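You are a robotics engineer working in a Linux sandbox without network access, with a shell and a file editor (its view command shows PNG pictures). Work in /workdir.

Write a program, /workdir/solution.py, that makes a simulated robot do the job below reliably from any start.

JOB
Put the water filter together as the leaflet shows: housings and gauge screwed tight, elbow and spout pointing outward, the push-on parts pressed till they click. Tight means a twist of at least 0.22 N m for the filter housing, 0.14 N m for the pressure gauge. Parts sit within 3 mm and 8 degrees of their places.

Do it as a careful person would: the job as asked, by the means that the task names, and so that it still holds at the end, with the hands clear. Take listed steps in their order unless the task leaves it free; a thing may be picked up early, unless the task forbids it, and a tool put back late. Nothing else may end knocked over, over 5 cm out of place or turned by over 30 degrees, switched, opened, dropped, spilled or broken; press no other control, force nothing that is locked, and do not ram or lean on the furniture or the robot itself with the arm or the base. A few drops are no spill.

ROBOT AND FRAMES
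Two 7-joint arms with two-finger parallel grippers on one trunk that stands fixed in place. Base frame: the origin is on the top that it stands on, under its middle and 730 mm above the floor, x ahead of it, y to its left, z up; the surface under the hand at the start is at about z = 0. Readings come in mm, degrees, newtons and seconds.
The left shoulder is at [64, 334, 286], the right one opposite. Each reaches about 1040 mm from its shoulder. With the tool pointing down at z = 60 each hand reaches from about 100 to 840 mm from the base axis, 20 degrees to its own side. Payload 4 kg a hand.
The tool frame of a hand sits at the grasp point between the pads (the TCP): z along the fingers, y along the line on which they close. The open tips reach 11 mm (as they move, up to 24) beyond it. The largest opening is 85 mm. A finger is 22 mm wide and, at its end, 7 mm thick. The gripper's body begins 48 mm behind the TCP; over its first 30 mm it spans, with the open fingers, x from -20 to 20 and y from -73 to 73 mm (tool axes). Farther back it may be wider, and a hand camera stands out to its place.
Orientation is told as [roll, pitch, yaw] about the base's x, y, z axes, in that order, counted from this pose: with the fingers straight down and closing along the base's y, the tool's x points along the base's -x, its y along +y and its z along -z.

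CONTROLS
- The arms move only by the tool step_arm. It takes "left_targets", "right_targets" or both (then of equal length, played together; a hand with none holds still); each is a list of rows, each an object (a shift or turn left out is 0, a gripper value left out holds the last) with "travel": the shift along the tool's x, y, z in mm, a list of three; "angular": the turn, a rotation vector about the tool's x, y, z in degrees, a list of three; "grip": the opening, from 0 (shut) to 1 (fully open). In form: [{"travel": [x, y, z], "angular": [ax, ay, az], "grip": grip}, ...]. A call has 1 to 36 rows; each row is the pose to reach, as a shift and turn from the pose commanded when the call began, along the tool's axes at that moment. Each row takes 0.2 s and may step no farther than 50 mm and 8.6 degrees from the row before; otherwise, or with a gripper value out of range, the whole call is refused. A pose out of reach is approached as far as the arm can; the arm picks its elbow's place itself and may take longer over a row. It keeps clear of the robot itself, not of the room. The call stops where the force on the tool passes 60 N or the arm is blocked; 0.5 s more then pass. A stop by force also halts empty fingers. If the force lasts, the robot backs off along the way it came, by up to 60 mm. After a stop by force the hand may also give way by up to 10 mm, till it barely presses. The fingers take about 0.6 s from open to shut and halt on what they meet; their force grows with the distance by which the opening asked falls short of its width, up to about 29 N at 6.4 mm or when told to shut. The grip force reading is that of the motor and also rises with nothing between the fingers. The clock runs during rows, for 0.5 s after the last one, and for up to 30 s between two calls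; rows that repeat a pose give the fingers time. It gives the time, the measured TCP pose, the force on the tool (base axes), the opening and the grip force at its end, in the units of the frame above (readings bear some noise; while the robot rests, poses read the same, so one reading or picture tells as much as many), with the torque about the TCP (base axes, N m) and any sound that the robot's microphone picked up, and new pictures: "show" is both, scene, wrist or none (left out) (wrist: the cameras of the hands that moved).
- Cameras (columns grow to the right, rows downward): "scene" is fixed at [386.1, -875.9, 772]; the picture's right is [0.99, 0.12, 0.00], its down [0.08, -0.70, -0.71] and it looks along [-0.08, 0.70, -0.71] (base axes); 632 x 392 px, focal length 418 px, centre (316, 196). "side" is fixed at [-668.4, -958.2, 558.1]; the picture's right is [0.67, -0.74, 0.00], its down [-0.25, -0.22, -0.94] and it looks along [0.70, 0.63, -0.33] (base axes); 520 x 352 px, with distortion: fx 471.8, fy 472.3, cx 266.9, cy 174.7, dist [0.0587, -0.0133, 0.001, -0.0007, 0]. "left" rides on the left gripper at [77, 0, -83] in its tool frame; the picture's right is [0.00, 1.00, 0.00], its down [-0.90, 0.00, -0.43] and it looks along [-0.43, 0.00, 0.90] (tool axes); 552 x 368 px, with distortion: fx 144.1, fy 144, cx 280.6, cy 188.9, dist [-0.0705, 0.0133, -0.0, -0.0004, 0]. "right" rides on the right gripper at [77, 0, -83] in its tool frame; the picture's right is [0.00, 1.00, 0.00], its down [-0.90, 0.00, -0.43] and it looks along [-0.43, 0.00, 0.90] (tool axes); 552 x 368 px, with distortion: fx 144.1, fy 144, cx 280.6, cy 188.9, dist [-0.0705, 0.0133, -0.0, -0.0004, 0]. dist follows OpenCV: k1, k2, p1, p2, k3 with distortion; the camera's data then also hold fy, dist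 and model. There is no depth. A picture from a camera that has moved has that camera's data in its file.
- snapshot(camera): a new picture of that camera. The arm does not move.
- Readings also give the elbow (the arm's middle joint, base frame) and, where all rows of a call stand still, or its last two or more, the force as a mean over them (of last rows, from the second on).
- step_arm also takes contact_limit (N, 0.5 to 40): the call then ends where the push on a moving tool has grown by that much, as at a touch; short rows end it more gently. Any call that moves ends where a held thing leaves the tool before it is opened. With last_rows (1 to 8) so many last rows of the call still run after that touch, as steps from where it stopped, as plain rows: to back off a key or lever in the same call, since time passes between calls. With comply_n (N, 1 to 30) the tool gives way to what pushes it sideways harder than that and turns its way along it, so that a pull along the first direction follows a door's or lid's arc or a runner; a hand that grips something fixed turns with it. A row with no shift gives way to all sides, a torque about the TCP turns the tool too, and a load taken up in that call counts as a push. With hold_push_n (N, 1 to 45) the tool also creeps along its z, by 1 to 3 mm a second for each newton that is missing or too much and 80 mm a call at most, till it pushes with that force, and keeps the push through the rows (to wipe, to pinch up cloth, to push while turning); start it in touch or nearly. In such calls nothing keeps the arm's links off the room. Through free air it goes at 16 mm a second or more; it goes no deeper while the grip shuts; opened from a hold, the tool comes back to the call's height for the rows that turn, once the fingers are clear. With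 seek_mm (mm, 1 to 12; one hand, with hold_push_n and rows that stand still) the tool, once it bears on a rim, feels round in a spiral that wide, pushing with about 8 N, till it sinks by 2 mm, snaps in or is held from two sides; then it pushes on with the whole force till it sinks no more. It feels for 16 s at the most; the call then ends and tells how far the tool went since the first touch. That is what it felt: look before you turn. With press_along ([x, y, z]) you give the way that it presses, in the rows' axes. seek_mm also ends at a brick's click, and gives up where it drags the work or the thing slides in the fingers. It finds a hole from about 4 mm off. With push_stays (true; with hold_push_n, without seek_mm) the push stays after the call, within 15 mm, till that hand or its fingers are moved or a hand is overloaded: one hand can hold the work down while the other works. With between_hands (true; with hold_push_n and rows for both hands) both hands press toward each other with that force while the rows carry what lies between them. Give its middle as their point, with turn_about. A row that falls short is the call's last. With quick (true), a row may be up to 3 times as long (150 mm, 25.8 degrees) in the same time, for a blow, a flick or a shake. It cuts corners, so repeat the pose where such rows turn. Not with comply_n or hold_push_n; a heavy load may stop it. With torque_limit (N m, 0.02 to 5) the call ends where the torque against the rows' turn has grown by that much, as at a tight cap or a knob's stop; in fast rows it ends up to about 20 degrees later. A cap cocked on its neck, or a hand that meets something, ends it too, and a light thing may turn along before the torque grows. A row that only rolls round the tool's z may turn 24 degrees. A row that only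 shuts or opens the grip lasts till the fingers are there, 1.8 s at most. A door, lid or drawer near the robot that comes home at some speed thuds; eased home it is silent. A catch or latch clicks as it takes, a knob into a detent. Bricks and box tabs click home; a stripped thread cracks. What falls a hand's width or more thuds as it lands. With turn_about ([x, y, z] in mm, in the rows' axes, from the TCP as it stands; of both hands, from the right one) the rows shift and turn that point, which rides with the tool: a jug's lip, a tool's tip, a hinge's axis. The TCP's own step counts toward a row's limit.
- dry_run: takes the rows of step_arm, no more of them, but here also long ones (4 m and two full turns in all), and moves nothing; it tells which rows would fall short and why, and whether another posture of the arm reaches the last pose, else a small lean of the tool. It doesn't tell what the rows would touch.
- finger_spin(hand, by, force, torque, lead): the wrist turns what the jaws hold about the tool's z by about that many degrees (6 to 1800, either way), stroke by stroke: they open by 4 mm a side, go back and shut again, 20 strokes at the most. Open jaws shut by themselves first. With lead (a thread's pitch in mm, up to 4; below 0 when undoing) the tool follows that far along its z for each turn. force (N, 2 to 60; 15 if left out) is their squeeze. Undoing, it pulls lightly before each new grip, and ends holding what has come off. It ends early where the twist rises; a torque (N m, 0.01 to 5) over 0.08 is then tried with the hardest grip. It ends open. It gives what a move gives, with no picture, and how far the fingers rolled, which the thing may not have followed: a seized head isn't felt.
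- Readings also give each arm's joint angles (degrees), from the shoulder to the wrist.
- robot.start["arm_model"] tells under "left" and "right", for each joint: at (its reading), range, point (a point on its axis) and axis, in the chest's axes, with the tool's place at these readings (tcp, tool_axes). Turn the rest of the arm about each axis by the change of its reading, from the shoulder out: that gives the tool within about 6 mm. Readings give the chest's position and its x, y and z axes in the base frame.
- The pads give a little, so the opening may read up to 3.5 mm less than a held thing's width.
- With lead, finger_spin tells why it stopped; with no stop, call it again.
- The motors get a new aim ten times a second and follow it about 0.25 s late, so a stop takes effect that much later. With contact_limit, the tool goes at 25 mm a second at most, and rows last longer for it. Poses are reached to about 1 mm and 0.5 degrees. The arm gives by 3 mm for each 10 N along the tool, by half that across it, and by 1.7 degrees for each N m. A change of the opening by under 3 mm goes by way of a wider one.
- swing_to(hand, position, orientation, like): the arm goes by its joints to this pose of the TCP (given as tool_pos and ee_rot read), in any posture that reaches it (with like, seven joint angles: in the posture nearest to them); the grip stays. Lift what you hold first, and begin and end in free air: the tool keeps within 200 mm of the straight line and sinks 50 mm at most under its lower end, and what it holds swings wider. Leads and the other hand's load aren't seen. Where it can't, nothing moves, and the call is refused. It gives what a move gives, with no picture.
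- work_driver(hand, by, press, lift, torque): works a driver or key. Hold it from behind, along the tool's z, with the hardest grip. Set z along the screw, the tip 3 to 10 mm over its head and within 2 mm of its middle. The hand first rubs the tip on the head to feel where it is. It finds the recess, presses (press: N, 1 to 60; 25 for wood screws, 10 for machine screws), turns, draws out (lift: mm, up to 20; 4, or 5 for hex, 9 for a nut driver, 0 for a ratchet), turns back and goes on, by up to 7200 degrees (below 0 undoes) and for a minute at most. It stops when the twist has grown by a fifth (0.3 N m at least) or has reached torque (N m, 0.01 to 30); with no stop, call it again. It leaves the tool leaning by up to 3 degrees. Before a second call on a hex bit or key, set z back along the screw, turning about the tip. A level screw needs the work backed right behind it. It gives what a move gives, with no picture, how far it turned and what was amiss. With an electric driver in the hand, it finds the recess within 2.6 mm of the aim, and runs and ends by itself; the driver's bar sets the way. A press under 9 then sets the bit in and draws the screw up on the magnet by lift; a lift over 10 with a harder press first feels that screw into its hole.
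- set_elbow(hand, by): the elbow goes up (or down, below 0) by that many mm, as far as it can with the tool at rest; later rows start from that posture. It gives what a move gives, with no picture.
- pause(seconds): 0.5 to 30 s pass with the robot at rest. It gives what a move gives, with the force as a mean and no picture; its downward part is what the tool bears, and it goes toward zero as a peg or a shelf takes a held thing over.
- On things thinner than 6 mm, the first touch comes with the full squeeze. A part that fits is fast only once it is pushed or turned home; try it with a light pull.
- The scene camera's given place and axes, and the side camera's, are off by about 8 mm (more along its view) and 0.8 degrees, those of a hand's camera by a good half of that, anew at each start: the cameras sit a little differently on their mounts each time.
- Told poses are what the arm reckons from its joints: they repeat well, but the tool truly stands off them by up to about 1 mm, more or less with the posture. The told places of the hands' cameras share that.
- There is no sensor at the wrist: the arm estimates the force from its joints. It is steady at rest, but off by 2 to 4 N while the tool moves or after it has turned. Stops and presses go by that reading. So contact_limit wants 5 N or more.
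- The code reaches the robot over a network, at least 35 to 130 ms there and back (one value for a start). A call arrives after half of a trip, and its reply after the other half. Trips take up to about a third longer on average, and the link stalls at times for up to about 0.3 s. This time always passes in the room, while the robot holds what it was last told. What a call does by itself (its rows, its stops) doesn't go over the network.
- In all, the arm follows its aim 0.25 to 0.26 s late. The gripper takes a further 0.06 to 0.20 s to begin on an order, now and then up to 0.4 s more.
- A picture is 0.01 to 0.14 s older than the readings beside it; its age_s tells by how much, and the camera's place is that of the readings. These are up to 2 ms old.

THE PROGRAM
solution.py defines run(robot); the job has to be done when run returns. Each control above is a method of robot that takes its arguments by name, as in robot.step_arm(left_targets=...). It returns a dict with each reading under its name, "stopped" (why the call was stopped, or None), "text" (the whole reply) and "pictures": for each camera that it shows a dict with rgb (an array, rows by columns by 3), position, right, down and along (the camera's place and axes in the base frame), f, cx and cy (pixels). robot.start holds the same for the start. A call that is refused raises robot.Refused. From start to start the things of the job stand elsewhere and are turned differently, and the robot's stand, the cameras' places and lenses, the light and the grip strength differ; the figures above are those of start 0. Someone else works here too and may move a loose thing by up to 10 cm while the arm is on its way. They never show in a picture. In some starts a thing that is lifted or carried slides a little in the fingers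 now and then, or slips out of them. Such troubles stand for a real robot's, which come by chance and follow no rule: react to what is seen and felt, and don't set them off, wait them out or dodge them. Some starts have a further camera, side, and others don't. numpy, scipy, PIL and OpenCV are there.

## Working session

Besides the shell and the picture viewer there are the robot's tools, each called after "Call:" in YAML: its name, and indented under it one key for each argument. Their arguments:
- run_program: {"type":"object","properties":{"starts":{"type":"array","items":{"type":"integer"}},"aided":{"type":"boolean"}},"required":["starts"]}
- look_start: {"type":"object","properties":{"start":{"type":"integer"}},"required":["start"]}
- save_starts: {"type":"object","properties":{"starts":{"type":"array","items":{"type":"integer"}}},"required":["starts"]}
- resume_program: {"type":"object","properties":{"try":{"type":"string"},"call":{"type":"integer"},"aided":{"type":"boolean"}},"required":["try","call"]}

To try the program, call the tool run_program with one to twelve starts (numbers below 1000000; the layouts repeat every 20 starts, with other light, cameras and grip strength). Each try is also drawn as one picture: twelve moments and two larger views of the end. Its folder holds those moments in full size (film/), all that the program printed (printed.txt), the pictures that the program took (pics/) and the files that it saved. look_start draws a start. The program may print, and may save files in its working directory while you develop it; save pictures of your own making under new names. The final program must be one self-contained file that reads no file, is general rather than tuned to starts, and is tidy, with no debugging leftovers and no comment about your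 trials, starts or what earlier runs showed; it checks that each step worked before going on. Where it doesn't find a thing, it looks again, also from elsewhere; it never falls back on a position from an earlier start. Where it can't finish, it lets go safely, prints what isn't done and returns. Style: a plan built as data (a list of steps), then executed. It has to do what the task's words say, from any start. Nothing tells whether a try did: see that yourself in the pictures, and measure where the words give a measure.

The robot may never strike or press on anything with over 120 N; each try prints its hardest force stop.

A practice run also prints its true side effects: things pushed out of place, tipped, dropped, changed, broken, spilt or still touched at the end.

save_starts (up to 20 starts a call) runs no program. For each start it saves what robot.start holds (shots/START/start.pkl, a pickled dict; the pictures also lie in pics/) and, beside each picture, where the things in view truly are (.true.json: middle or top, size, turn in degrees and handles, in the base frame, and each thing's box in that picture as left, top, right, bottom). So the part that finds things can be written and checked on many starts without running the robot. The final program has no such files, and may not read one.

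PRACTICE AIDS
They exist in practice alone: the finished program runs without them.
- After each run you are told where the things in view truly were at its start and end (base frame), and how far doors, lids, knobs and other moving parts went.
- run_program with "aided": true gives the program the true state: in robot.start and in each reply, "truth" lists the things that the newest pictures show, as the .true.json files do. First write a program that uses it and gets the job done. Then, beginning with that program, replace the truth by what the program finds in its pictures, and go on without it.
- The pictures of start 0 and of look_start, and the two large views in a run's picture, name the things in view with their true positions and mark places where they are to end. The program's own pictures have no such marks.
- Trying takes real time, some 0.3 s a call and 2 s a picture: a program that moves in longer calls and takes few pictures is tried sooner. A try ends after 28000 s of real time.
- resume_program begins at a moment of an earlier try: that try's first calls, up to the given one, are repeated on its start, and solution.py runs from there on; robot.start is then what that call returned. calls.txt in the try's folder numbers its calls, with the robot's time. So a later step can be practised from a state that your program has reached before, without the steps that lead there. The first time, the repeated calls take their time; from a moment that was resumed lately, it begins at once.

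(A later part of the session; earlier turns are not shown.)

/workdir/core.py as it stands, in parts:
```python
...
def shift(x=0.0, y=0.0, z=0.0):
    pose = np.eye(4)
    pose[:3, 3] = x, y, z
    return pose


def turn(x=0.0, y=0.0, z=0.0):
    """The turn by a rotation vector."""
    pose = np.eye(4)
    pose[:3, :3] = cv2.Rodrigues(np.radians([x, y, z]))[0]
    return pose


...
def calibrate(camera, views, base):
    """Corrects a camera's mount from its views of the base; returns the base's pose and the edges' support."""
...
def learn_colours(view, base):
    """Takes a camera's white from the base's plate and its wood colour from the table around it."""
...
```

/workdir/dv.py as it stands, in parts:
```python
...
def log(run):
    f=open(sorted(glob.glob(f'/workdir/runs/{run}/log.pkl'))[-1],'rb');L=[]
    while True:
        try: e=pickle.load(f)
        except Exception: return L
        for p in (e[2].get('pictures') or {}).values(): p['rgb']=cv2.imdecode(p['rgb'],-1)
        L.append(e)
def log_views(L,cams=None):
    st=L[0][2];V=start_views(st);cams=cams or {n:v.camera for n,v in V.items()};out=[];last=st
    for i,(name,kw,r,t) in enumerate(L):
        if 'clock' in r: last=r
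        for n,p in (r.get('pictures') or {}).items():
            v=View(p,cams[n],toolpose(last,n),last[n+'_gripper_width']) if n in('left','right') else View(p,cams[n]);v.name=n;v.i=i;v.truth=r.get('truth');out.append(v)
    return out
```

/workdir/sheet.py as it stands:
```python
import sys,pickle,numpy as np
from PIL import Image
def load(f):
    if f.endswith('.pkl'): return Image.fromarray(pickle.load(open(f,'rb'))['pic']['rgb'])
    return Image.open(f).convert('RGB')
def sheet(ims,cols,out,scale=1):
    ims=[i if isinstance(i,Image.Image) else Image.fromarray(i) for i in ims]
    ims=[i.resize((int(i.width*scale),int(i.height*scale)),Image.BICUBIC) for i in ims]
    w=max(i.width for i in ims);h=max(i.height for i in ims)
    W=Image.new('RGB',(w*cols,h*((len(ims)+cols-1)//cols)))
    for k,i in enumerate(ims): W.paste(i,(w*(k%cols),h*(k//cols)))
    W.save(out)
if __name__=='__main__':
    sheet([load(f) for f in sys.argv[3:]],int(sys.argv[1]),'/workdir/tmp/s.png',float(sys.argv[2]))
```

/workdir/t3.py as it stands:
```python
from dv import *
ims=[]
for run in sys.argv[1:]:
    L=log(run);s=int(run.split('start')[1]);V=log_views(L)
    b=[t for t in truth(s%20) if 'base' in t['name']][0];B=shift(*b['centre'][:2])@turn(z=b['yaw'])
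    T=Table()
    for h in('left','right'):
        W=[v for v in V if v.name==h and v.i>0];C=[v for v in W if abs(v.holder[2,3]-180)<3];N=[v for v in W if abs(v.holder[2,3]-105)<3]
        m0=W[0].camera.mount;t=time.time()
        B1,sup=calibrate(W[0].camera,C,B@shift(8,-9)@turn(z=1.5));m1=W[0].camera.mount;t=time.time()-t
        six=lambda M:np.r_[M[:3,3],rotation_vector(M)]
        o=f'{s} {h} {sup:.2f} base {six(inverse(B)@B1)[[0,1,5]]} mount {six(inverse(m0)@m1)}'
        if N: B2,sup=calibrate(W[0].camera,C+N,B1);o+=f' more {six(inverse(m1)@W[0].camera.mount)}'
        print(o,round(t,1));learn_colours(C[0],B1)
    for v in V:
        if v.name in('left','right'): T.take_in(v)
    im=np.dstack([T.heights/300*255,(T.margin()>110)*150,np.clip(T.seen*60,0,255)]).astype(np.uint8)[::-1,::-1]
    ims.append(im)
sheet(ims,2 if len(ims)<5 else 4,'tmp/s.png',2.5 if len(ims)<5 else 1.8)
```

Call:
run_program:
  starts: [21,22,23,26,27,29,31,33,34,35,36,38]
  aided: true

```text
start 21: the program ran to its end; ended at 148 s after 58 calls; force stops 0; side effects: none; picture: runs/009_start21/film.png
truly, at the start (base frame, mm): filter base middle [242.0, 65.0, 28.0], turned 86.0 degrees; sealing ring middle [212.0, 446.0, 19.0], turned 90.0 degrees; white cartridge middle [400.0, 404.0, 49.0], turned -11.0 degrees; centering cap middle [507.0, 169.0, 8.0], turned 5.0 degrees; sealing ring middle [212.0, 366.0, 19.0], turned 90.0 degrees; black cartridge middle [364.0, 489.0, 49.0], turned 155.0 degrees; centering cap middle [73.0, 444.0, 8.0], turned 49.0 degrees; sealing ring middle [212.0, 286.0, 19.0], turned 90.0 degrees; green cartridge middle [362.0, 276.0, 49.0], turned -179.0 degrees; centering cap middle [298.0, 363.0, 8.0], turned -40.0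 degrees; inlet screen middle [173.0, -208.0, 12.0], turned -169.0 degrees; spout collar middle [64.0, -104.0, 4.0], turned 176.0 degrees; filter housing middle [473.0, 69.0, 62.0], turned 17.0 degrees; filter housing middle [426.0, -392.0, 62.0], turned -103.0 degrees; filter housing middle [313.0, -209.0, 62.0], turned 78.0 degrees; inlet elbow middle [388.0, -153.0, 20.0], turned -110.0 degrees
truly, at the end (base frame, mm): filter base middle [242.0, 65.0, 28.0], turned 86.0 degrees; sealing ring middle [212.0, 446.0, 19.0], turned 90.0 degrees; white cartridge middle [400.0, 404.0, 49.0], turned -11.0 degrees; centering cap middle [507.0, 169.0, 8.0], turned 5.0 degrees; sealing ring middle [212.0, 366.0, 19.0], turned 90.0 degrees; black cartridge middle [364.0, 489.0, 49.0], turned 155.0 degrees; centering cap middle [73.0, 444.0, 8.0], turned 49.0 degrees; sealing ring middle [212.0, 286.0, 19.0], turned 90.0 degrees; green cartridge middle [362.0, 276.0, 49.0], turned -179.0 degrees; centering cap middle [298.0, 363.0, 8.0], turned -40.0 degrees; inlet screen middle [173.0, -208.0, 12.0], turned -169.0 degrees; spout collar middle [64.0, -104.0, 4.0], turned 176.0 degrees; filter housing middle [473.0, 69.0, 62.0], turned 17.0 degrees; filter housing middle [426.0, -392.0, 62.0], turned -103.0 degrees; filter housing middle [313.0, -209.0, 62.0], turned 78.0 degrees; inlet elbow middle [388.0, -153.0, 20.0], turned -110.0 degrees
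left 0.72
right 0.79
real 131 148.2

start 22: the program ran to its end; ended at 145 s after 55 calls; force stops 0; side effects: none; picture: runs/009_start22/film.png
truly, at the start (base frame, mm): filter base middle [254.0, 132.0, 28.0], turned -88.0 degrees; sealing ring middle [227.0, 548.0, 19.0], turned 87.0 degrees; white cartridge middle [401.0, 236.0, 49.0], turned 94.0 degrees; centering cap middle [130.0, 406.0, 8.0], turned 131.0 degrees; sealing ring middle [222.0, 468.0, 19.0], turned 87.0 degrees; black cartridge middle [374.0, 483.0, 49.0], turned -86.0 degrees; centering cap middle [427.0, 322.0, 8.0], turned -2.0 degrees; sealing ring middle [217.0, 389.0, 19.0], turned 87.0 degrees; green cartridge middle [370.0, 404.0, 49.0], turned -8.0 degrees; centering cap middle [87.0, 596.0, 8.0], turned -68.0 degrees; inlet screen middle [131.0, 186.0, 12.0], turned 4.0 degrees; spout collar middle [165.0, -298.0, 4.0], turned 58.0 degrees; filter housing middle [85.0, -87.0, 62.0], turned 83.0 degrees; filter housing middle [324.0, -60.0, 62.0], turned -104.0 degrees; filter housing middle [346.0, -204.0, 62.0], turned -56.0 degrees; inlet elbow middle [490.0, 106.0, 20.0], turned 0.0 degrees
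truly, at the end (base frame, mm): filter base middle [254.0, 132.0, 28.0], turned -88.0 degrees; sealing ring middle [227.0, 548.0, 19.0], turned 87.0 degrees; white cartridge middle [401.0, 236.0, 49.0], turned 94.0 degrees; sealing ring middle [222.0, 468.0, 19.0], turned 87.0 degrees; black cartridge middle [374.0, 483.0, 49.0], turned -86.0 degrees; centering cap middle [427.0, 322.0, 8.0], turned -2.0 degrees; sealing ring middle [217.0, 389.0, 19.0], turned 87.0 degrees; green cartridge middle [370.0, 404.0, 49.0], turned -8.0 degrees; centering cap middle [87.0, 596.0, 8.0], turned -68.0 degrees; inlet screen middle [131.0, 186.0, 12.0], turned 4.0 degrees; spout collar middle [165.0, -298.0, 4.0], turned 58.0 degrees; filter housing middle [85.0, -87.0, 62.0], turned 83.0 degrees; filter housing middle [324.0, -60.0, 62.0], turned -104.0 degrees; filter housing middle [346.0, -204.0, 62.0], turned -56.0 degrees; inlet elbow middle [490.0, 106.0, 20.0], turned 0.0 degrees; pressure gauge middle [461.0, -98.0, 14.0], turned -125.0 degrees
left 0.68
right 0.75
real 138 145.2

start 23: the program ran to its end; ended at 149 s after 59 calls; force stops 0; side effects: none; picture: runs/009_start23/film.png
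truly, at the start (base frame, mm): filter base middle [335.0, -209.0, 28.0], turned -7.0 degrees; sealing ring middle [148.0, 104.0, 19.0], turned 92.0 degrees; white cartridge middle [258.0, 61.0, 49.0], turned -17.0 degrees; centering cap middle [329.0, 104.0, 8.0], turned -115.0 degrees; sealing ring middle [151.0, 24.0, 19.0], turned 92.0 degrees; black cartridge middle [366.0, -8.0, 49.0], turned 26.0 degrees; centering cap middle [363.0, -78.0, 8.0], turned -167.0 degrees; sealing ring middle [155.0, -56.0, 19.0], turned 92.0 degrees; green cartridge middle [237.0, -57.0, 49.0], turned 165.0 degrees; centering cap middle [335.0, 182.0, 8.0], turned -60.0 degrees; inlet screen middle [133.0, -235.0, 12.0], turned 38.0 degrees; spout collar middle [164.0, -371.0, 4.0], turned 12.0 degrees; filter housing middle [403.0, -362.0, 62.0], turned 17.0 degrees; filter housing middle [74.0, -440.0, 62.0], turned -26.0 degrees; filter housing middle [315.0, -408.0, 62.0], turned -121.0 degrees; inlet elbow middle [180.0, -479.0, 20.0], turned 87.0 degrees
truly, at the end (base frame, mm): filter base middle [335.0, -209.0, 28.0], turned -7.0 degrees; sealing ring middle [148.0, 104.0, 19.0], turned 92.0 degrees; white cartridge middle [258.0, 61.0, 49.0], turned -17.0 degrees; centering cap middle [329.0, 104.0, 8.0], turned -115.0 degrees; sealing ring middle [151.0, 24.0, 19.0], turned 92.0 degrees; black cartridge middle [366.0, -8.0, 49.0], turned 26.0 degrees; centering cap middle [363.0, -78.0, 8.0], turned -167.0 degrees; sealing ring middle [155.0, -56.0, 19.0], turned 92.0 degrees; green cartridge middle [237.0, -57.0, 49.0], turned 165.0 degrees; centering cap middle [335.0, 182.0, 8.0], turned -60.0 degrees; inlet screen middle [133.0, -235.0, 12.0], turned 38.0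 degrees; spout collar middle [164.0, -371.0, 4.0], turned 12.0 degrees; filter housing middle [403.0, -362.0, 62.0], turned 17.0 degrees; filter housing middle [74.0, -440.0, 62.0], turned -26.0 degrees; filter housing middle [315.0, -408.0, 62.0], turned -121.0 degrees; inlet elbow middle [180.0, -479.0, 20.0], turned 87.0 degrees
right 0.75
left 0.81
real 134 148.5

start 26: the program ran to its end; ended at 137 s after 49 calls; force stops 0; side effects: none; picture: runs/009_start26/film.png
truly, at the start (base frame, mm): filter base middle [278.0, 246.0, 28.0], turned -90.0 degrees; sealing ring middle [217.0, 660.0, 19.0], turned 90.0 degrees; white cartridge middle [514.0, 363.0, 49.0], turned 36.0 degrees; centering cap middle [33.0, 693.0, 8.0], turned 99.0 degrees; sealing ring middle [217.0, 580.0, 19.0], turned 90.0 degrees; black cartridge middle [-19.0, 418.0, 49.0], turned -63.0 degrees; centering cap middle [57.0, 489.0, 8.0], turned -101.0 degrees; sealing ring middle [217.0, 500.0, 19.0], turned 90.0 degrees; green cartridge middle [434.0, 259.0, 49.0], turned -145.0 degrees; centering cap middle [296.0, 551.0, 8.0], turned 78.0 degrees; inlet screen middle [377.0, -18.0, 12.0], turned -124.0 degrees; spout collar middle [219.0, 27.0, 4.0], turned -84.0 degrees; filter housing middle [417.0, 347.0, 62.0], turned -62.0 degrees; filter housing middle [64.0, 193.0, 62.0], turned 1.0 degrees; filter housing middle [254.0, -38.0, 62.0], turned -89.0 degrees; inlet elbow middle [471.0, 142.0, 20.0], turned 98.0 degrees
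truly, at the end (base frame, mm): filter base middle [278.0, 246.0, 28.0], turned -90.0 degrees; sealing ring middle [217.0, 660.0, 19.0], turned 90.0 degrees; white cartridge middle [514.0, 363.0, 49.0], turned 36.0 degrees; centering cap middle [33.0, 693.0, 8.0], turned 99.0 degrees; sealing ring middle [217.0, 580.0, 19.0], turned 90.0 degrees; black cartridge middle [-19.0, 418.0, 49.0], turned -63.0 degrees; centering cap middle [57.0, 489.0, 8.0], turned -101.0 degrees; sealing ring middle [217.0, 500.0, 19.0], turned 90.0 degrees; green cartridge middle [434.0, 259.0, 49.0], turned -145.0 degrees; centering cap middle [296.0, 551.0, 8.0], turned 78.0 degrees; inlet screen middle [377.0, -18.0, 12.0], turned -124.0 degrees; spout collar middle [219.0, 27.0, 4.0], turned -84.0 degrees; filter housing middle [417.0, 347.0, 62.0], turned -62.0 degrees; filter housing middle [64.0, 193.0, 62.0], turned 1.0 degrees; filter housing middle [254.0, -38.0, 62.0], turned -89.0 degrees; inlet elbow middle [471.0, 142.0, 20.0], turned 98.0 degrees
left 0.82
right 0.83
real 133 137.0

start 27: the program ran to its end; ended at 137 s after 54 calls; force stops 0; side effects: none; picture: runs/009_start27/film.png
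truly, at the start (base frame, mm): filter base middle [188.0, -82.0, 28.0], turned -85.0 degrees; sealing ring middle [164.0, 307.0, 19.0], turned 89.0 degrees; white cartridge middle [324.0, 14.0, 49.0], turned -34.0 degrees; centering cap middle [320.0, 416.0, 8.0], turned -166.0 degrees; sealing ring middle [162.0, 227.0, 19.0], turned 89.0 degrees; black cartridge middle [52.0, 204.0, 49.0], turned -121.0 degrees; centering cap middle [294.0, 251.0, 8.0], turned -79.0 degrees; sealing ring middle [161.0, 147.0, 19.0], turned 89.0 degrees; green cartridge middle [387.0, 138.0, 49.0], turned -53.0 degrees; centering cap middle [303.0, 324.0, 8.0], turned -52.0 degrees; inlet screen middle [414.0, -299.0, 12.0], turned -105.0 degrees; spout collar middle [-25.0, -242.0, 4.0], turned 34.0 degrees; filter housing middle [447.0, -48.0, 62.0], turned 140.0 degrees; filter housing middle [467.0, -261.0, 62.0], turned 88.0 degrees; filter housing middle [410.0, -494.0, 62.0], turned 46.0 degrees; inlet elbow middle [26.0, -115.0, 20.0], turned -129.0 degrees
truly, at the end (base frame, mm): filter base middle [188.0, -82.0, 28.0], turned -85.0 degrees; sealing ring middle [164.0, 307.0, 19.0], turned 89.0 degrees; white cartridge middle [324.0, 14.0, 49.0], turned -34.0 degrees; centering cap middle [320.0, 416.0, 8.0], turned -166.0 degrees; sealing ring middle [162.0, 227.0, 19.0], turned 89.0 degrees; black cartridge middle [52.0, 204.0, 49.0], turned -121.0 degrees; centering cap middle [294.0, 251.0, 8.0], turned -79.0 degrees; sealing ring middle [161.0, 147.0, 19.0], turned 89.0 degrees; green cartridge middle [387.0, 138.0, 49.0], turned -53.0 degrees; centering cap middle [303.0, 324.0, 8.0], turned -52.0 degrees; inlet screen middle [414.0, -299.0, 12.0], turned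 -105.0 degrees; spout collar middle [-25.0, -242.0, 4.0], turned 34.0 degrees; filter housing middle [447.0, -48.0, 62.0], turned 140.0 degrees; filter housing middle [467.0, -261.0, 62.0], turned 88.0 degrees; filter housing middle [410.0, -494.0, 62.0], turned 46.0 degrees; inlet elbow middle [26.0, -115.0, 20.0], turned -129.0 degrees
right 0.77
left 0.68
real 120 137.2

start 29: the program ran to its end; ended at 127 s after 50 calls; force stops 0; side effects: none; picture: runs/009_start29/film.png
truly, at the start (base frame, mm): filter base middle [231.0, 170.0, 28.0], turned -96.0 degrees; sealing ring middle [212.0, 546.0, 19.0], turned 90.0 degrees; white cartridge middle [416.0, 417.0, 49.0], turned 112.0 degrees; centering cap middle [368.0, 151.0, 8.0], turned -21.0 degrees; sealing ring middle [212.0, 466.0, 19.0], turned 90.0 degrees; black cartridge middle [296.0, 477.0, 49.0], turned -111.0 degrees; centering cap middle [394.0, 348.0, 8.0], turned -44.0 degrees; sealing ring middle [212.0, 386.0, 19.0], turned 90.0 degrees; green cartridge middle [380.0, 232.0, 49.0], turned 114.0 degrees; centering cap middle [133.0, 441.0, 8.0], turned 19.0 degrees; inlet screen middle [459.0, 272.0, 12.0], turned -80.0 degrees; spout collar middle [390.0, -148.0, 4.0], turned -133.0 degrees; filter housing middle [74.0, -153.0, 62.0], turned -152.0 degrees; filter housing middle [326.0, -52.0, 62.0], turned 122.0 degrees; filter housing middle [281.0, -308.0, 62.0], turned 67.0 degrees; inlet elbow middle [437.0, -39.0, 20.0], turned 174.0 degrees
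truly, at the end (base frame, mm): filter base middle [231.0, 170.0, 28.0], turned -96.0 degrees; sealing ring middle [212.0, 546.0, 19.0], turned 90.0 degrees; white cartridge middle [416.0, 417.0, 49.0], turned 112.0 degrees; centering cap middle [368.0, 151.0, 8.0], turned -21.0 degrees; sealing ring middle [212.0, 466.0, 19.0], turned 90.0 degrees; black cartridge middle [296.0, 477.0, 49.0], turned -111.0 degrees; centering cap middle [394.0, 348.0, 8.0], turned -44.0 degrees; sealing ring middle [212.0, 386.0, 19.0], turned 90.0 degrees; green cartridge middle [380.0, 232.0, 49.0], turned 114.0 degrees; centering cap middle [133.0, 441.0, 8.0], turned 19.0 degrees; inlet screen middle [459.0, 272.0, 12.0], turned -80.0 degrees; spout collar middle [390.0, -148.0, 4.0], turned -133.0 degrees; filter housing middle [74.0, -153.0, 62.0], turned -152.0 degrees; filter housing middle [326.0, -52.0, 62.0], turned 122.0 degrees; filter housing middle [281.0, -308.0, 62.0], turned 67.0 degrees; inlet elbow middle [437.0, -39.0, 20.0], turned 174.0 degrees
left 0.77
right 0.79
real 119 127.2

start 31: the program ran to its end; ended at 140 s after 56 calls; force stops 0; side effects: none; picture: runs/009_start31/film.png
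truly, at the start (base frame, mm): filter base middle [255.0, 148.0, 28.0], turned -88.0 degrees; sealing ring middle [200.0, 532.0, 19.0], turned 91.0 degrees; white cartridge middle [311.0, 354.0, 49.0], turned -124.0 degrees; centering cap middle [114.0, 131.0, 8.0], turned 161.0 degrees; sealing ring middle [201.0, 452.0, 19.0], turned 91.0 degrees; black cartridge middle [441.0, 454.0, 49.0], turned -72.0 degrees; centering cap middle [422.0, 607.0, 8.0], turned -93.0 degrees; sealing ring middle [203.0, 372.0, 19.0], turned 91.0 degrees; green cartridge middle [399.0, 241.0, 49.0], turned 119.0 degrees; centering cap middle [427.0, 354.0, 8.0], turned 89.0 degrees; inlet screen middle [88.0, 71.0, 12.0], turned -83.0 degrees; spout collar middle [126.0, -156.0, 4.0], turned -143.0 degrees; filter housing middle [334.0, -62.0, 62.0], turned -93.0 degrees; filter housing middle [400.0, 135.0, 62.0], turned -110.0 degrees; filter housing middle [135.0, -52.0, 62.0], turned 83.0 degrees; inlet elbow middle [32.0, -167.0, 20.0], turned -7.0 degrees
truly, at the end (base frame, mm): filter base middle [255.0, 148.0, 28.0], turned -88.0 degrees; sealing ring middle [200.0, 532.0, 19.0], turned 91.0 degrees; white cartridge middle [311.0, 354.0, 49.0], turned -124.0 degrees; centering cap middle [114.0, 131.0, 8.0], turned 161.0 degrees; sealing ring middle [201.0, 452.0, 19.0], turned 91.0 degrees; black cartridge middle [441.0, 454.0, 49.0], turned -72.0 degrees; centering cap middle [422.0, 607.0, 8.0], turned -93.0 degrees; sealing ring middle [203.0, 372.0, 19.0], turned 91.0 degrees; green cartridge middle [399.0, 241.0, 49.0], turned 119.0 degrees; centering cap middle [427.0, 354.0, 8.0], turned 89.0 degrees; inlet screen middle [88.0, 71.0, 12.0], turned -83.0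 degrees; spout collar middle [126.0, -156.0, 4.0], turned -143.0 degrees; filter housing middle [334.0, -62.0, 62.0], turned -93.0 degrees; filter housing middle [400.0, 135.0, 62.0], turned -110.0 degrees; filter housing middle [135.0, -52.0, 62.0], turned 83.0 degrees; inlet elbow middle [32.0, -167.0, 20.0], turned -7.0 degrees
left 0.72
right 0.77
real 126 140.3

start 33: the program ran to its end; ended at 149 s after 57 calls; force stops 0; side effects: none; picture: runs/009_start33/film.png
truly, at the start (base frame, mm): filter base middle [334.0, 128.0, 28.0], turned 177.0 degrees; sealing ring middle [212.0, 446.0, 19.0], turned 90.0 degrees; white cartridge middle [341.0, 429.0, 49.0], turned 176.0 degrees; centering cap middle [398.0, 307.0, 8.0], turned -93.0 degrees; sealing ring middle [212.0, 366.0, 19.0], turned 90.0 degrees; black cartridge middle [105.0, 568.0, 49.0], turned -36.0 degrees; centering cap middle [407.0, 416.0, 8.0], turned -171.0 degrees; sealing ring middle [212.0, 286.0, 19.0], turned 90.0 degrees; green cartridge middle [108.0, 135.0, 49.0], turned -88.0 degrees; centering cap middle [336.0, 548.0, 8.0], turned -169.0 degrees; inlet screen middle [68.0, -78.0, 12.0], turned -32.0 degrees; spout collar middle [154.0, -377.0, 4.0], turned -161.0 degrees; filter housing middle [228.0, -47.0, 62.0], turned -62.0 degrees; filter housing middle [505.0, -334.0, 62.0], turned 129.0 degrees; filter housing middle [0.0, -119.0, 62.0], turned 12.0 degrees; inlet elbow middle [382.0, -35.0, 20.0], turned -84.0 degrees
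truly, at the end (base frame, mm): filter base middle [334.0, 128.0, 28.0], turned 177.0 degrees; sealing ring middle [212.0, 446.0, 19.0], turned 90.0 degrees; white cartridge middle [341.0, 429.0, 49.0], turned 176.0 degrees; centering cap middle [398.0, 307.0, 8.0], turned -93.0 degrees; sealing ring middle [212.0, 366.0, 19.0], turned 90.0 degrees; black cartridge middle [105.0, 568.0, 49.0], turned -36.0 degrees; centering cap middle [407.0, 416.0, 8.0], turned -171.0 degrees; sealing ring middle [212.0, 286.0, 19.0], turned 90.0 degrees; green cartridge middle [108.0, 135.0, 49.0], turned -88.0 degrees; centering cap middle [336.0, 548.0, 8.0], turned -169.0 degrees; inlet screen middle [68.0, -78.0, 12.0], turned -32.0 degrees; spout collar middle [154.0, -377.0, 4.0], turned -161.0 degrees; filter housing middle [228.0, -47.0, 62.0], turned -62.0 degrees; filter housing middle [505.0, -334.0, 62.0], turned 129.0 degrees; filter housing middle [0.0, -119.0, 62.0], turned 12.0 degrees; inlet elbow middle [382.0, -35.0, 20.0], turned -84.0 degrees
left 0.79
right 0.82
real 135 149.0

start 34: the program crashed; ended at 51 s after 15 calls; force stops 0; side effects: none; picture: runs/009_start34/film.png
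truly, at the start (base frame, mm): filter base middle [240.0, -464.0, 28.0], turned 91.0 degrees; sealing ring middle [193.0, -866.0, 19.0], turned -90.0 degrees; white cartridge middle [388.0, -555.0, 49.0], turned 104.0 degrees; centering cap middle [67.0, -685.0, 8.0], turned 124.0 degrees; sealing ring middle [193.0, -786.0, 19.0], turned -90.0 degrees; black cartridge middle [454.0, -806.0, 49.0], turned 91.0 degrees; centering cap middle [405.0, -708.0, 8.0], turned 100.0 degrees; sealing ring middle [193.0, -706.0, 19.0], turned -90.0 degrees; green cartridge middle [112.0, -756.0, 49.0], turned 171.0 degrees; centering cap middle [287.0, -962.0, 8.0], turned -122.0 degrees; inlet screen middle [253.0, -277.0, 12.0], turned -165.0 degrees; spout collar middle [154.0, -6.0, 4.0], turned -157.0 degrees; filter housing middle [416.0, -347.0, 62.0], turned -75.0 degrees; filter housing middle [112.0, -240.0, 62.0], turned -7.0 degrees; filter housing middle [205.0, -154.0, 62.0], turned 121.0 degrees; inlet elbow middle [100.0, -444.0, 20.0], turned -129.0 degrees
truly, at the end (base frame, mm): filter base middle [240.0, -464.0, 28.0], turned 91.0 degrees; sealing ring middle [193.0, -866.0, 19.0], turned -90.0 degrees; white cartridge middle [388.0, -555.0, 49.0], turned 104.0 degrees; centering cap middle [67.0, -685.0, 8.0], turned 124.0 degrees; sealing ring middle [193.0, -786.0, 19.0], turned -90.0 degrees; black cartridge middle [454.0, -806.0, 49.0], turned 91.0 degrees; centering cap middle [405.0, -708.0, 8.0], turned 100.0 degrees; sealing ring middle [193.0, -706.0, 19.0], turned -90.0 degrees; green cartridge middle [112.0, -756.0, 49.0], turned 171.0 degrees; centering cap middle [287.0, -962.0, 8.0], turned -122.0 degrees; inlet screen middle [253.0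, -277.0, 12.0], turned -165.0 degrees; spout collar middle [154.0, -6.0, 4.0], turned -157.0 degrees; filter housing middle [416.0, -347.0, 62.0], turned -75.0 degrees; filter housing middle [112.0, -240.0, 62.0], turned -7.0 degrees; filter housing middle [205.0, -154.0, 62.0], turned 121.0 degrees; inlet elbow middle [100.0, -444.0, 20.0], turned -129.0 degrees
right 0.81
REFUSED swing_to it found no way there; nothing moved {'hand': 'left', 'position': [106.98714945524354, -328.1253054425833, 180.0], 'orientation': [0.0, 0.0, 94.08249199483497], 'like': [85.91750800516503, 55.654220065507154, 0.0, 40.50279181634085, 0.0, 83.842988118152, -4.900420400633275e-48]}
Traceback (most recent call last):
  File "solution.py", line 651, in run
    hand.travel(hand.spot(b+np.degrees(o/np.clip(out,240,660)),np.clip(out-20*np.cos(np.radians(r)),240,660),180,r*sg));V.append(hand.look());spots.append(hand.pose[:2,3])
    ~~~~~~~~~~~^^^^^^^^^^^^^^^^^^^^^^^^^^^^^^^^^^^^^^^^^^^^^^^^^^^^^^^^^^^^^^^^^^^^^^^^^^^^^^^^^^^^^^^^^^^^^^^^^^^^^^^^
  File "solution.py", line 591, in travel
    self.swing(goal)
    ~~~~~~~~~~^^^^^^
  File "solution.py", line 580, in swing
    self.note(self.robot.swing_to(hand=self.side, position=goal[:3, 3].tolist(), orientation=angles.tolist(),
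              ~~~~~~~~~~~~~~~~~~~^^^^^^^^^^^^^^^^^^^^^^^^^^^^^^^^^^^^^^^^^^^^^^^^^^^^^^^^^^^^^^^^^^^^^^^^^^^^
  File "solution.py", line 628, in f
    try: r=getattr(s._r,name)(**kw)
           ~~~~~~~~~~~~~~~~~~^^^^^^
Refused: it found no way there; nothing moved

start 35: the program crashed; ended at 57 s after 19 calls; force stops 0; side effects: none; picture: runs/009_start35/film.png
truly, at the start (base frame, mm): filter base middle [213.0, 571.0, 28.0], turned -83.0 degrees; sealing ring middle [212.0, 946.0, 19.0], turned 90.0 degrees; white cartridge middle [444.0, 985.0, 49.0], turned 112.0 degrees; centering cap middle [308.0, 1022.0, 8.0], turned 4.0 degrees; sealing ring middle [212.0, 866.0, 19.0], turned 90.0 degrees; black cartridge middle [398.0, 790.0, 49.0], turned -128.0 degrees; centering cap middle [319.0, 783.0, 8.0], turned -54.0 degrees; sealing ring middle [212.0, 786.0, 19.0], turned 90.0 degrees; green cartridge middle [348.0, 697.0, 49.0], turned -178.0 degrees; centering cap middle [325.0, 897.0, 8.0], turned 142.0 degrees; inlet screen middle [441.0, 177.0, 12.0], turned 53.0 degrees; spout collar middle [398.0, 341.0, 4.0], turned 95.0 degrees; filter housing middle [363.0, 493.0, 62.0], turned -88.0 degrees; filter housing middle [498.0, 451.0, 62.0], turned 118.0 degrees; filter housing middle [288.0, 370.0, 62.0], turned -162.0 degrees; inlet elbow middle [207.0, 286.0, 20.0], turned 63.0 degrees
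truly, at the end (base frame, mm): filter base middle [213.0, 571.0, 28.0], turned -83.0 degrees; sealing ring middle [212.0, 946.0, 19.0], turned 90.0 degrees; white cartridge middle [444.0, 985.0, 49.0], turned 112.0 degrees; centering cap middle [308.0, 1022.0, 8.0], turned 4.0 degrees; sealing ring middle [212.0, 866.0, 19.0], turned 90.0 degrees; black cartridge middle [398.0, 790.0, 49.0], turned -128.0 degrees; centering cap middle [319.0, 783.0, 8.0], turned -54.0 degrees; sealing ring middle [212.0, 786.0, 19.0], turned 90.0 degrees; green cartridge middle [348.0, 697.0, 49.0], turned -178.0 degrees; centering cap middle [325.0, 897.0, 8.0], turned 142.0 degrees; inlet screen middle [441.0, 177.0, 12.0], turned 53.0 degrees; spout collar middle [398.0, 341.0, 4.0], turned 95.0 degrees; filter housing middle [363.0, 493.0, 62.0], turned -88.0 degrees; filter housing middle [498.0, 451.0, 62.0], turned 118.0 degrees; filter housing middle [288.0, 370.0, 62.0], turned -162.0 degrees; inlet elbow middle [207.0, 286.0, 20.0], turned 63.0 degrees
left 0.66
REFUSED swing_to it found no way there; nothing moved {'hand': 'right', 'position': [110.8970952837663, 328.0422897585929, 180.0], 'orientation': [6.3611093629270335e-15, 0.0, 15.585848053332416], 'like': [85.58584805333244, 55.6556750057254, 0.0, 40.476816971510935, 0.0, 83.86750802276364, 109.99999999999997]}
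Traceback (most recent call last):
  File "solution.py", line 651, in run
    hand.travel(hand.spot(b+np.degrees(o/np.clip(out,240,660)),np.clip(out-20*np.cos(np.radians(r)),240,660),180,r*sg));V.append(hand.look());spots.append(hand.pose[:2,3])
    ~~~~~~~~~~~^^^^^^^^^^^^^^^^^^^^^^^^^^^^^^^^^^^^^^^^^^^^^^^^^^^^^^^^^^^^^^^^^^^^^^^^^^^^^^^^^^^^^^^^^^^^^^^^^^^^^^^^
  File "solution.py", line 591, in travel
    self.swing(goal)
    ~~~~~~~~~~^^^^^^
  File "solution.py", line 580, in swing
    self.note(self.robot.swing_to(hand=self.side, position=goal[:3, 3].tolist(), orientation=angles.tolist(),
              ~~~~~~~~~~~~~~~~~~~^^^^^^^^^^^^^^^^^^^^^^^^^^^^^^^^^^^^^^^^^^^^^^^^^^^^^^^^^^^^^^^^^^^^^^^^^^^^
  File "solution.py", line 628, in f
    try: r=getattr(s._r,name)(**kw)
           ~~~~~~~~~~~~~~~~~~^^^^^^
Refused: it found no way there; nothing moved

start 36: the program crashed; ended at 57 s after 19 calls; force stops 0; side effects: none; picture: runs/009_start36/film.png
truly, at the start (base frame, mm): filter base middle [246.0, 644.0, 28.0], turned 3.0 degrees; sealing ring middle [205.0, 941.0, 19.0], turned 92.0 degrees; white cartridge middle [369.0, 1049.0, 49.0], turned 60.0 degrees; centering cap middle [330.0, 772.0, 8.0], turned 86.0 degrees; sealing ring middle [209.0, 861.0, 19.0], turned 92.0 degrees; black cartridge middle [295.0, 975.0, 49.0], turned -151.0 degrees; centering cap middle [450.0, 811.0, 8.0], turned -36.0 degrees; sealing ring middle [212.0, 781.0, 19.0], turned 92.0 degrees; green cartridge middle [339.0, 875.0, 49.0], turned -60.0 degrees; centering cap middle [443.0, 689.0, 8.0], turned 29.0 degrees; inlet screen middle [381.0, 536.0, 12.0], turned 73.0 degrees; spout collar middle [94.0, 216.0, 4.0], turned 105.0 degrees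; filter housing middle [282.0, 468.0, 62.0], turned 164.0 degrees; filter housing middle [279.0, 338.0, 62.0], turned 54.0 degrees; filter housing middle [146.0, 424.0, 62.0], turned -60.0 degrees; inlet elbow middle [262.0, 239.0, 20.0], turned -61.0 degrees
truly, at the end (base frame, mm): filter base middle [246.0, 644.0, 28.0], turned 3.0 degrees; sealing ring middle [205.0, 941.0, 19.0], turned 92.0 degrees; white cartridge middle [369.0, 1049.0, 49.0], turned 60.0 degrees; centering cap middle [330.0, 772.0, 8.0], turned 86.0 degrees; sealing ring middle [209.0, 861.0, 19.0], turned 92.0 degrees; black cartridge middle [295.0, 975.0, 49.0], turned -151.0 degrees; centering cap middle [450.0, 811.0, 8.0], turned -36.0 degrees; sealing ring middle [212.0, 781.0, 19.0], turned 92.0 degrees; green cartridge middle [339.0, 875.0, 49.0], turned -60.0 degrees; centering cap middle [443.0, 689.0, 8.0], turned 29.0 degrees; inlet screen middle [381.0, 536.0, 12.0], turned 73.0 degrees; spout collar middle [94.0, 216.0, 4.0], turned 105.0 degrees; filter housing middle [282.0, 468.0, 62.0], turned 164.0 degrees; filter housing middle [279.0, 338.0, 62.0], turned 54.0 degrees; filter housing middle [146.0, 424.0, 62.0], turned -60.0 degrees; inlet elbow middle [262.0, 239.0, 20.0], turned -61.0 degrees
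left 0.79
REFUSED swing_to it found no way there; nothing moved {'hand': 'right', 'position': [123.9826854952546, 326.9010598970856, 180.0], 'orientation': [0.0, 0.0, 154.44553376728103], 'like': [84.44553376728103, 55.64008222643485, 0.0, 40.53194013673932, 0.0, 83.82797763682585, -109.99999999999997]}
Traceback (most recent call last):
  File "solution.py", line 651, in run
    hand.travel(hand.spot(b+np.degrees(o/np.clip(out,240,660)),np.clip(out-20*np.cos(np.radians(r)),240,660),180,r*sg));V.append(hand.look());spots.append(hand.pose[:2,3])
    ~~~~~~~~~~~^^^^^^^^^^^^^^^^^^^^^^^^^^^^^^^^^^^^^^^^^^^^^^^^^^^^^^^^^^^^^^^^^^^^^^^^^^^^^^^^^^^^^^^^^^^^^^^^^^^^^^^^
  File "solution.py", line 591, in travel
    self.swing(goal)
    ~~~~~~~~~~^^^^^^
  File "solution.py", line 580, in swing
    self.note(self.robot.swing_to(hand=self.side, position=goal[:3, 3].tolist(), orientation=angles.tolist(),
              ~~~~~~~~~~~~~~~~~~~^^^^^^^^^^^^^^^^^^^^^^^^^^^^^^^^^^^^^^^^^^^^^^^^^^^^^^^^^^^^^^^^^^^^^^^^^^^^
  File "solution.py", line 628, in f
    try: r=getattr(s._r,name)(**kw)
           ~~~~~~~~~~~~~~~~~~^^^^^^
Refused: it found no way there; nothing moved

start 38: the program crashed; ended at 48 s after 14 calls; force stops 0; side effects: none; picture: runs/009_start38/film.png
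truly, at the start (base frame, mm): filter base middle [243.0, 367.0, 28.0], turned -88.0 degrees; sealing ring middle [104.0, 713.0, 19.0], turned 89.0 degrees; white cartridge middle [411.0, 425.0, 49.0], turned 104.0 degrees; centering cap middle [321.0, 659.0, 8.0], turned 142.0 degrees; sealing ring middle [103.0, 633.0, 19.0], turned 89.0 degrees; black cartridge middle [339.0, 758.0, 49.0], turned -65.0 degrees; centering cap middle [393.0, 627.0, 8.0], turned -82.0 degrees; sealing ring middle [101.0, 553.0, 19.0], turned 89.0 degrees; green cartridge middle [274.0, 567.0, 49.0], turned -170.0 degrees; centering cap middle [276.0, 929.0, 8.0], turned -110.0 degrees; inlet screen middle [154.0, -1.0, 12.0], turned 26.0 degrees; spout collar middle [55.0, 166.0, 4.0], turned 14.0 degrees; filter housing middle [393.0, 279.0, 62.0], turned -56.0 degrees; filter housing middle [564.0, 210.0, 62.0], turned 56.0 degrees; filter housing middle [237.0, 26.0, 62.0], turned -141.0 degrees; inlet elbow middle [420.0, 362.0, 20.0], turned 96.0 degrees
truly, at the end (base frame, mm): filter base middle [243.0, 367.0, 28.0], turned -88.0 degrees; sealing ring middle [104.0, 713.0, 19.0], turned 89.0 degrees; white cartridge middle [411.0, 425.0, 49.0], turned 104.0 degrees; centering cap middle [321.0, 659.0, 8.0], turned 142.0 degrees; sealing ring middle [103.0, 633.0, 19.0], turned 89.0 degrees; black cartridge middle [339.0, 758.0, 49.0], turned -65.0 degrees; centering cap middle [393.0, 627.0, 8.0], turned -82.0 degrees; sealing ring middle [101.0, 553.0, 19.0], turned 89.0 degrees; green cartridge middle [274.0, 567.0, 49.0], turned -170.0 degrees; centering cap middle [276.0, 929.0, 8.0], turned -110.0 degrees; inlet screen middle [154.0, -1.0, 12.0], turned 26.0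 degrees; spout collar middle [55.0, 166.0, 4.0], turned 14.0 degrees; filter housing middle [393.0, 279.0, 62.0], turned -56.0 degrees; filter housing middle [564.0, 210.0, 62.0], turned 56.0 degrees; filter housing middle [237.0, 26.0, 62.0], turned -141.0 degrees; inlet elbow middle [420.0, 362.0, 20.0], turned 96.0 degrees
left 0.77
REFUSED swing_to it found no way there; nothing moved {'hand': 'right', 'position': [169.09258622249882, 321.00473889352054, 180.0], 'orientation': [1.2722218725854067e-14, 0.0, 150.47701164885964], 'like': [80.47701164885962, 55.64021066191187, 0.0, 40.53607769644531, 0.0, 83.8237116416428, -109.99999999999997]}
Traceback (most recent call last):
  File "solution.py", line 651, in run
    hand.travel(hand.spot(b+np.degrees(o/np.clip(out,240,660)),np.clip(out-20*np.cos(np.radians(r)),240,660),180,r*sg));V.append(hand.look());spots.append(hand.pose[:2,3])
    ~~~~~~~~~~~^^^^^^^^^^^^^^^^^^^^^^^^^^^^^^^^^^^^^^^^^^^^^^^^^^^^^^^^^^^^^^^^^^^^^^^^^^^^^^^^^^^^^^^^^^^^^^^^^^^^^^^^
  File "solution.py", line 591, in travel
    self.swing(goal)
    ~~~~~~~~~~^^^^^^
  File "solution.py", line 580, in swing
    self.note(self.robot.swing_to(hand=self.side, position=goal[:3, 3].tolist(), orientation=angles.tolist(),
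              ~~~~~~~~~~~~~~~~~~~^^^^^^^^^^^^^^^^^^^^^^^^^^^^^^^^^^^^^^^^^^^^^^^^^^^^^^^^^^^^^^^^^^^^^^^^^^^^
  File "solution.py", line 628, in f
    try: r=getattr(s._r,name)(**kw)
           ~~~~~~~~~~~~~~~~~~^^^^^^
Refused: it found no way there; nothing moved
```

```bash
cd /workdir && python3 t3.py $(cd runs; ls -d 009_start2* 009_start3[13]) | sed 's/  */ /g'; cp tmp/s.png tmp/maps.png; python3 - <<'E'
from dv import *
ims=[]
for r in('009_start22','009_start27','009_start31'):
    V=log_views(log(r));ims+=[v.rgb for v in V if v.i>0 and abs(v.holder[2,3]-240)<3][:3]
sheet(ims,3,'tmp/s.png',1.2)
E
```

```text
21 left 0.72 base [-0.82 -0.13 0.01] mount [ 4.25 -0.86 0.86 0.16 0.03 0.04] more [-0.21 -0.31 0.1 -0.05 0.03 -0.01] 1.2
21 right 0.79 base [-0.92 -0.29 -0.12] mount [ 1.14 5.69 -2.33 0.32 -0.05 0.08] more [-0.01 -0.45 0.18 -0.09 -0.02 0.03] 0.8
22 left 0.68 base [-0.06 0.08 0.5 ] mount [ 2.1 -3.76 -9.73 0.43 0.42 0.04] more [-0.36 -0.05 -0.42 -0.02 0.09 -0.02] 1.1
22 right 0.75 base [-0.08 -0.69 0.26] mount [-2.45 2.41 -8.74 -0.14 0.25 0.19] more [-0.61 -0.61 -0.23 -0.12 0.12 -0. ] 1.1
23 left 0.81 base [0.15 0.42 0.27] mount [ 3.37 4.11 2.5 0.29 0.01 -0.01] more [-0.9 -0.33 -0.06 -0.05 0.15 0.06] 1.1
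23 right 0.75 base [1.58 0.57 0.61] mount [-3.1 -1.48 7.56 -0.37 0.27 -0.27] more [-0.17 0.15 0.23 0.03 0.01 0.08] 1.1
26 left 0.82 base [-0.48 0.05 -0.4 ] mount [ 0.51 -7.96 -0.35 0.11 -0.12 0.01] 1.1
26 right 0.83 base [-0.93 0.15 -0.35] mount [ 2.24 -4.74 0.3 0.04 -0.28 0.12] more [ 0.18 -0.43 0.03 -0.08 -0.03 -0.02] 1.1
27 left 0.68 base [0.93 0.12 0.3 ] mount [ 8.53 -1.69 -0.23 -0.43 -0.13 0.26] more [ 0.15 0.47 0.22 0.09 -0.06 0.05] 1.0
27 right 0.77 base [0.03 0.08 0.47] mount [ 1.53 2.35 7.7 0.72 0.07 -0.09] more [ 0.11 0.46 0.17 0.09 -0.03 0.03] 1.1
29 left 0.77 base [ 1.08 0.13 -0.56] mount [-3.37 2.76 -4.27 0.22 -0.1 0.3 ] 1.1
29 right 0.79 base [ 0.56 -0.22 -0.31] mount [ 2.09 3.12 -4.27 0.38 0.21 0.53] more [-0.12 -0.31 0.38 -0.03 -0. -0. ] 1.1
31 left 0.72 base [-0.19 -0.11 -0.06] mount [-0.64 -2.73 -5.36 -0.47 -0.12 0.33] more [-0.45 -0.06 -0.09 -0.01 0.09 0.05] 1.1
31 right 0.77 base [ 0.06 0.23 -0.17] mount [ 1.95 2.25 -1.3 -0.29 0.49 -0.37] more [-0.59 -0.2 0.2 -0.02 0.08 0.04] 1.0
33 left 0.79 base [0.42 0.38 0.07] mount [-3.18 -1.46 -1.39 -0.19 0.09 -0.26] more [-0.08 -0.06 0.09 -0. 0.01 -0.01] 1.9
33 right 0.82 base [ 0.28 -0.06 0.38] mount [ 2.49 0.63 -1.19 -0.35 -0.08 -0.43] more [ 0.3 -0.37 0.1 -0.08 -0.07 -0.02] 1.1
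```

View /workdir/tmp/s.png

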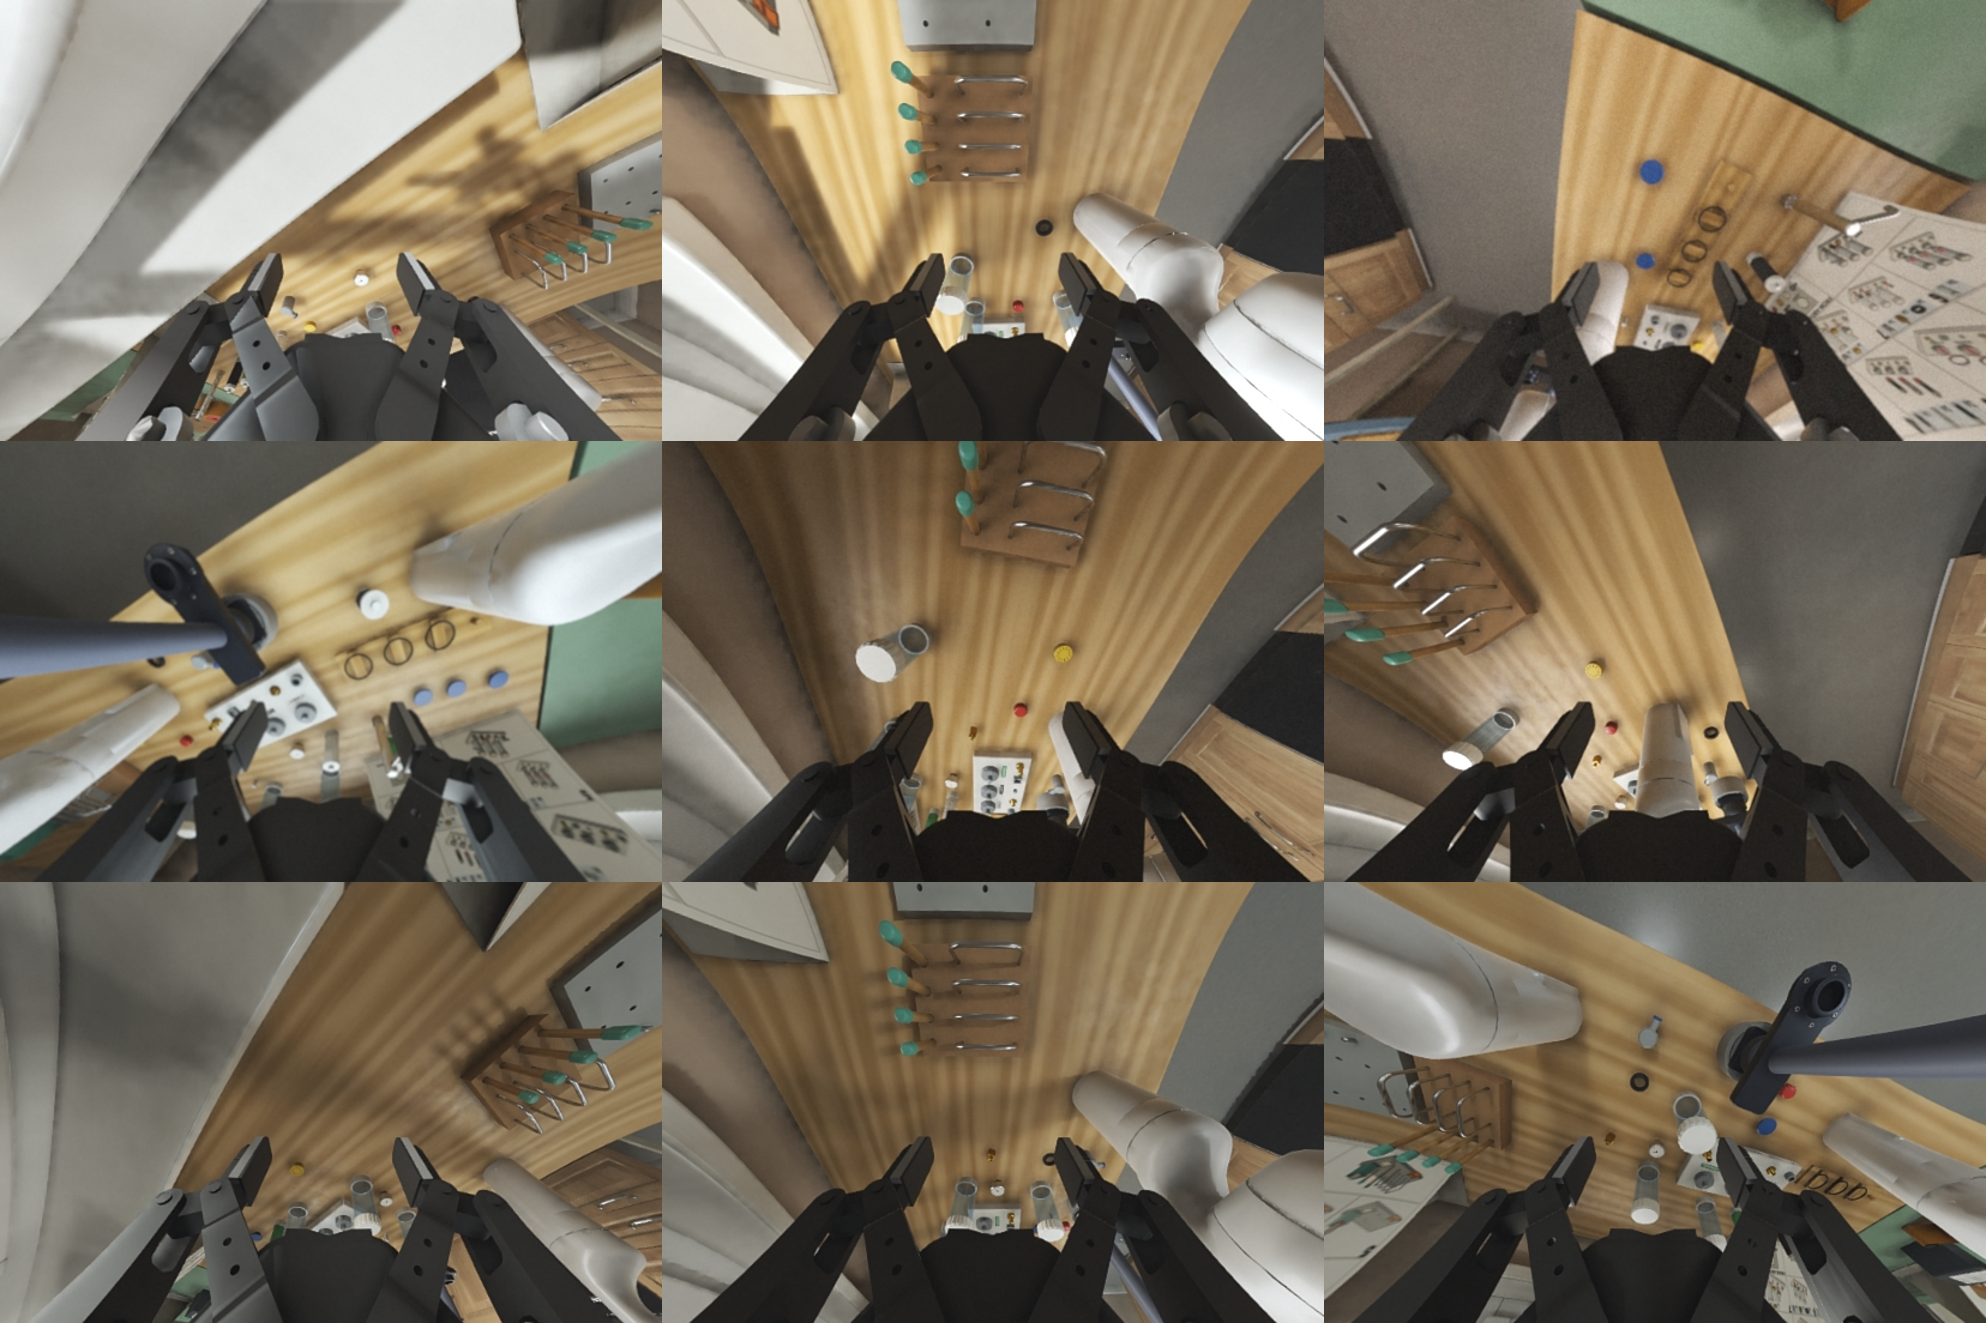

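```bash
cd /workdir && cat > mkdata.py <<'E'
from dv import *
import os
D={};TR={}
for run in sorted(glob.glob('runs/00[89]*')):
    run=os.path.basename(run);L=log(run);s=int(run.split('start')[1]);V=log_views(L)
    T=[]
    for n,k,r,_ in L:
        for t in r.get('truth') or []:
            if not any(u['name']==t['name'] and np.linalg.norm(np.subtract(u['centre'],t['centre']))<8 for u in T): T.append(t)
    b=[t for t in T if 'base' in t['name']][0];B=shift(*b['centre'][:2])@turn(z=b['yaw']);ok=[]
    for h in('left','right'):
        C=[v for v in V if v.name==h and v.i>0 and abs(v.holder[2,3]-180)<3]
        if len(C)==3: B1,sup=calibrate(C[0].camera,C,B);learn_colours(C[0],B1);ok.append(h)
    D[s]=dict(views=[v for v in V if v.name in ok],truth=T,base=B1)
    for v in D[s]['views']: v.image=None;v.truth=None
    print(s,len(T),[(t['name'].split()[-1],t['centre'][:2],t['yaw']) for t in T if not t['name'].endswith(('ring','cartridge','cap','housing','base','collar','screen','elbow'))])
print({t['name']:t['size'] for d in D.values() for t in d['truth']})
pickle.dump(D,open('tmp/data.pkl','wb'))
E
python3 mkdata.py | sed 's/\.0//g; s/[][(),]//g' | tr -d "'"
```

```text
20 16 
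24 16 
21 16 
22 18 gauge 461 -98 -125 marker 383 132 124
23 16 
26 16 
27 16 
29 16 
31 16 
33 16 
34 16 
35 16 
36 16 
38 16 
{filter base: 280 150 55 sealing ring: 56 56 4 white cartridge: 36 36 98 centering cap: 43 43 15 black cartridge: 36 36 98 green cartridge: 36 36 98 inlet screen: 14 14 24 spout collar: 36 36 8 filter housing: 56 56 124 inlet elbow: 50 31 40 pressure gauge: 36 36 28 month marker: 34 34 14}
```

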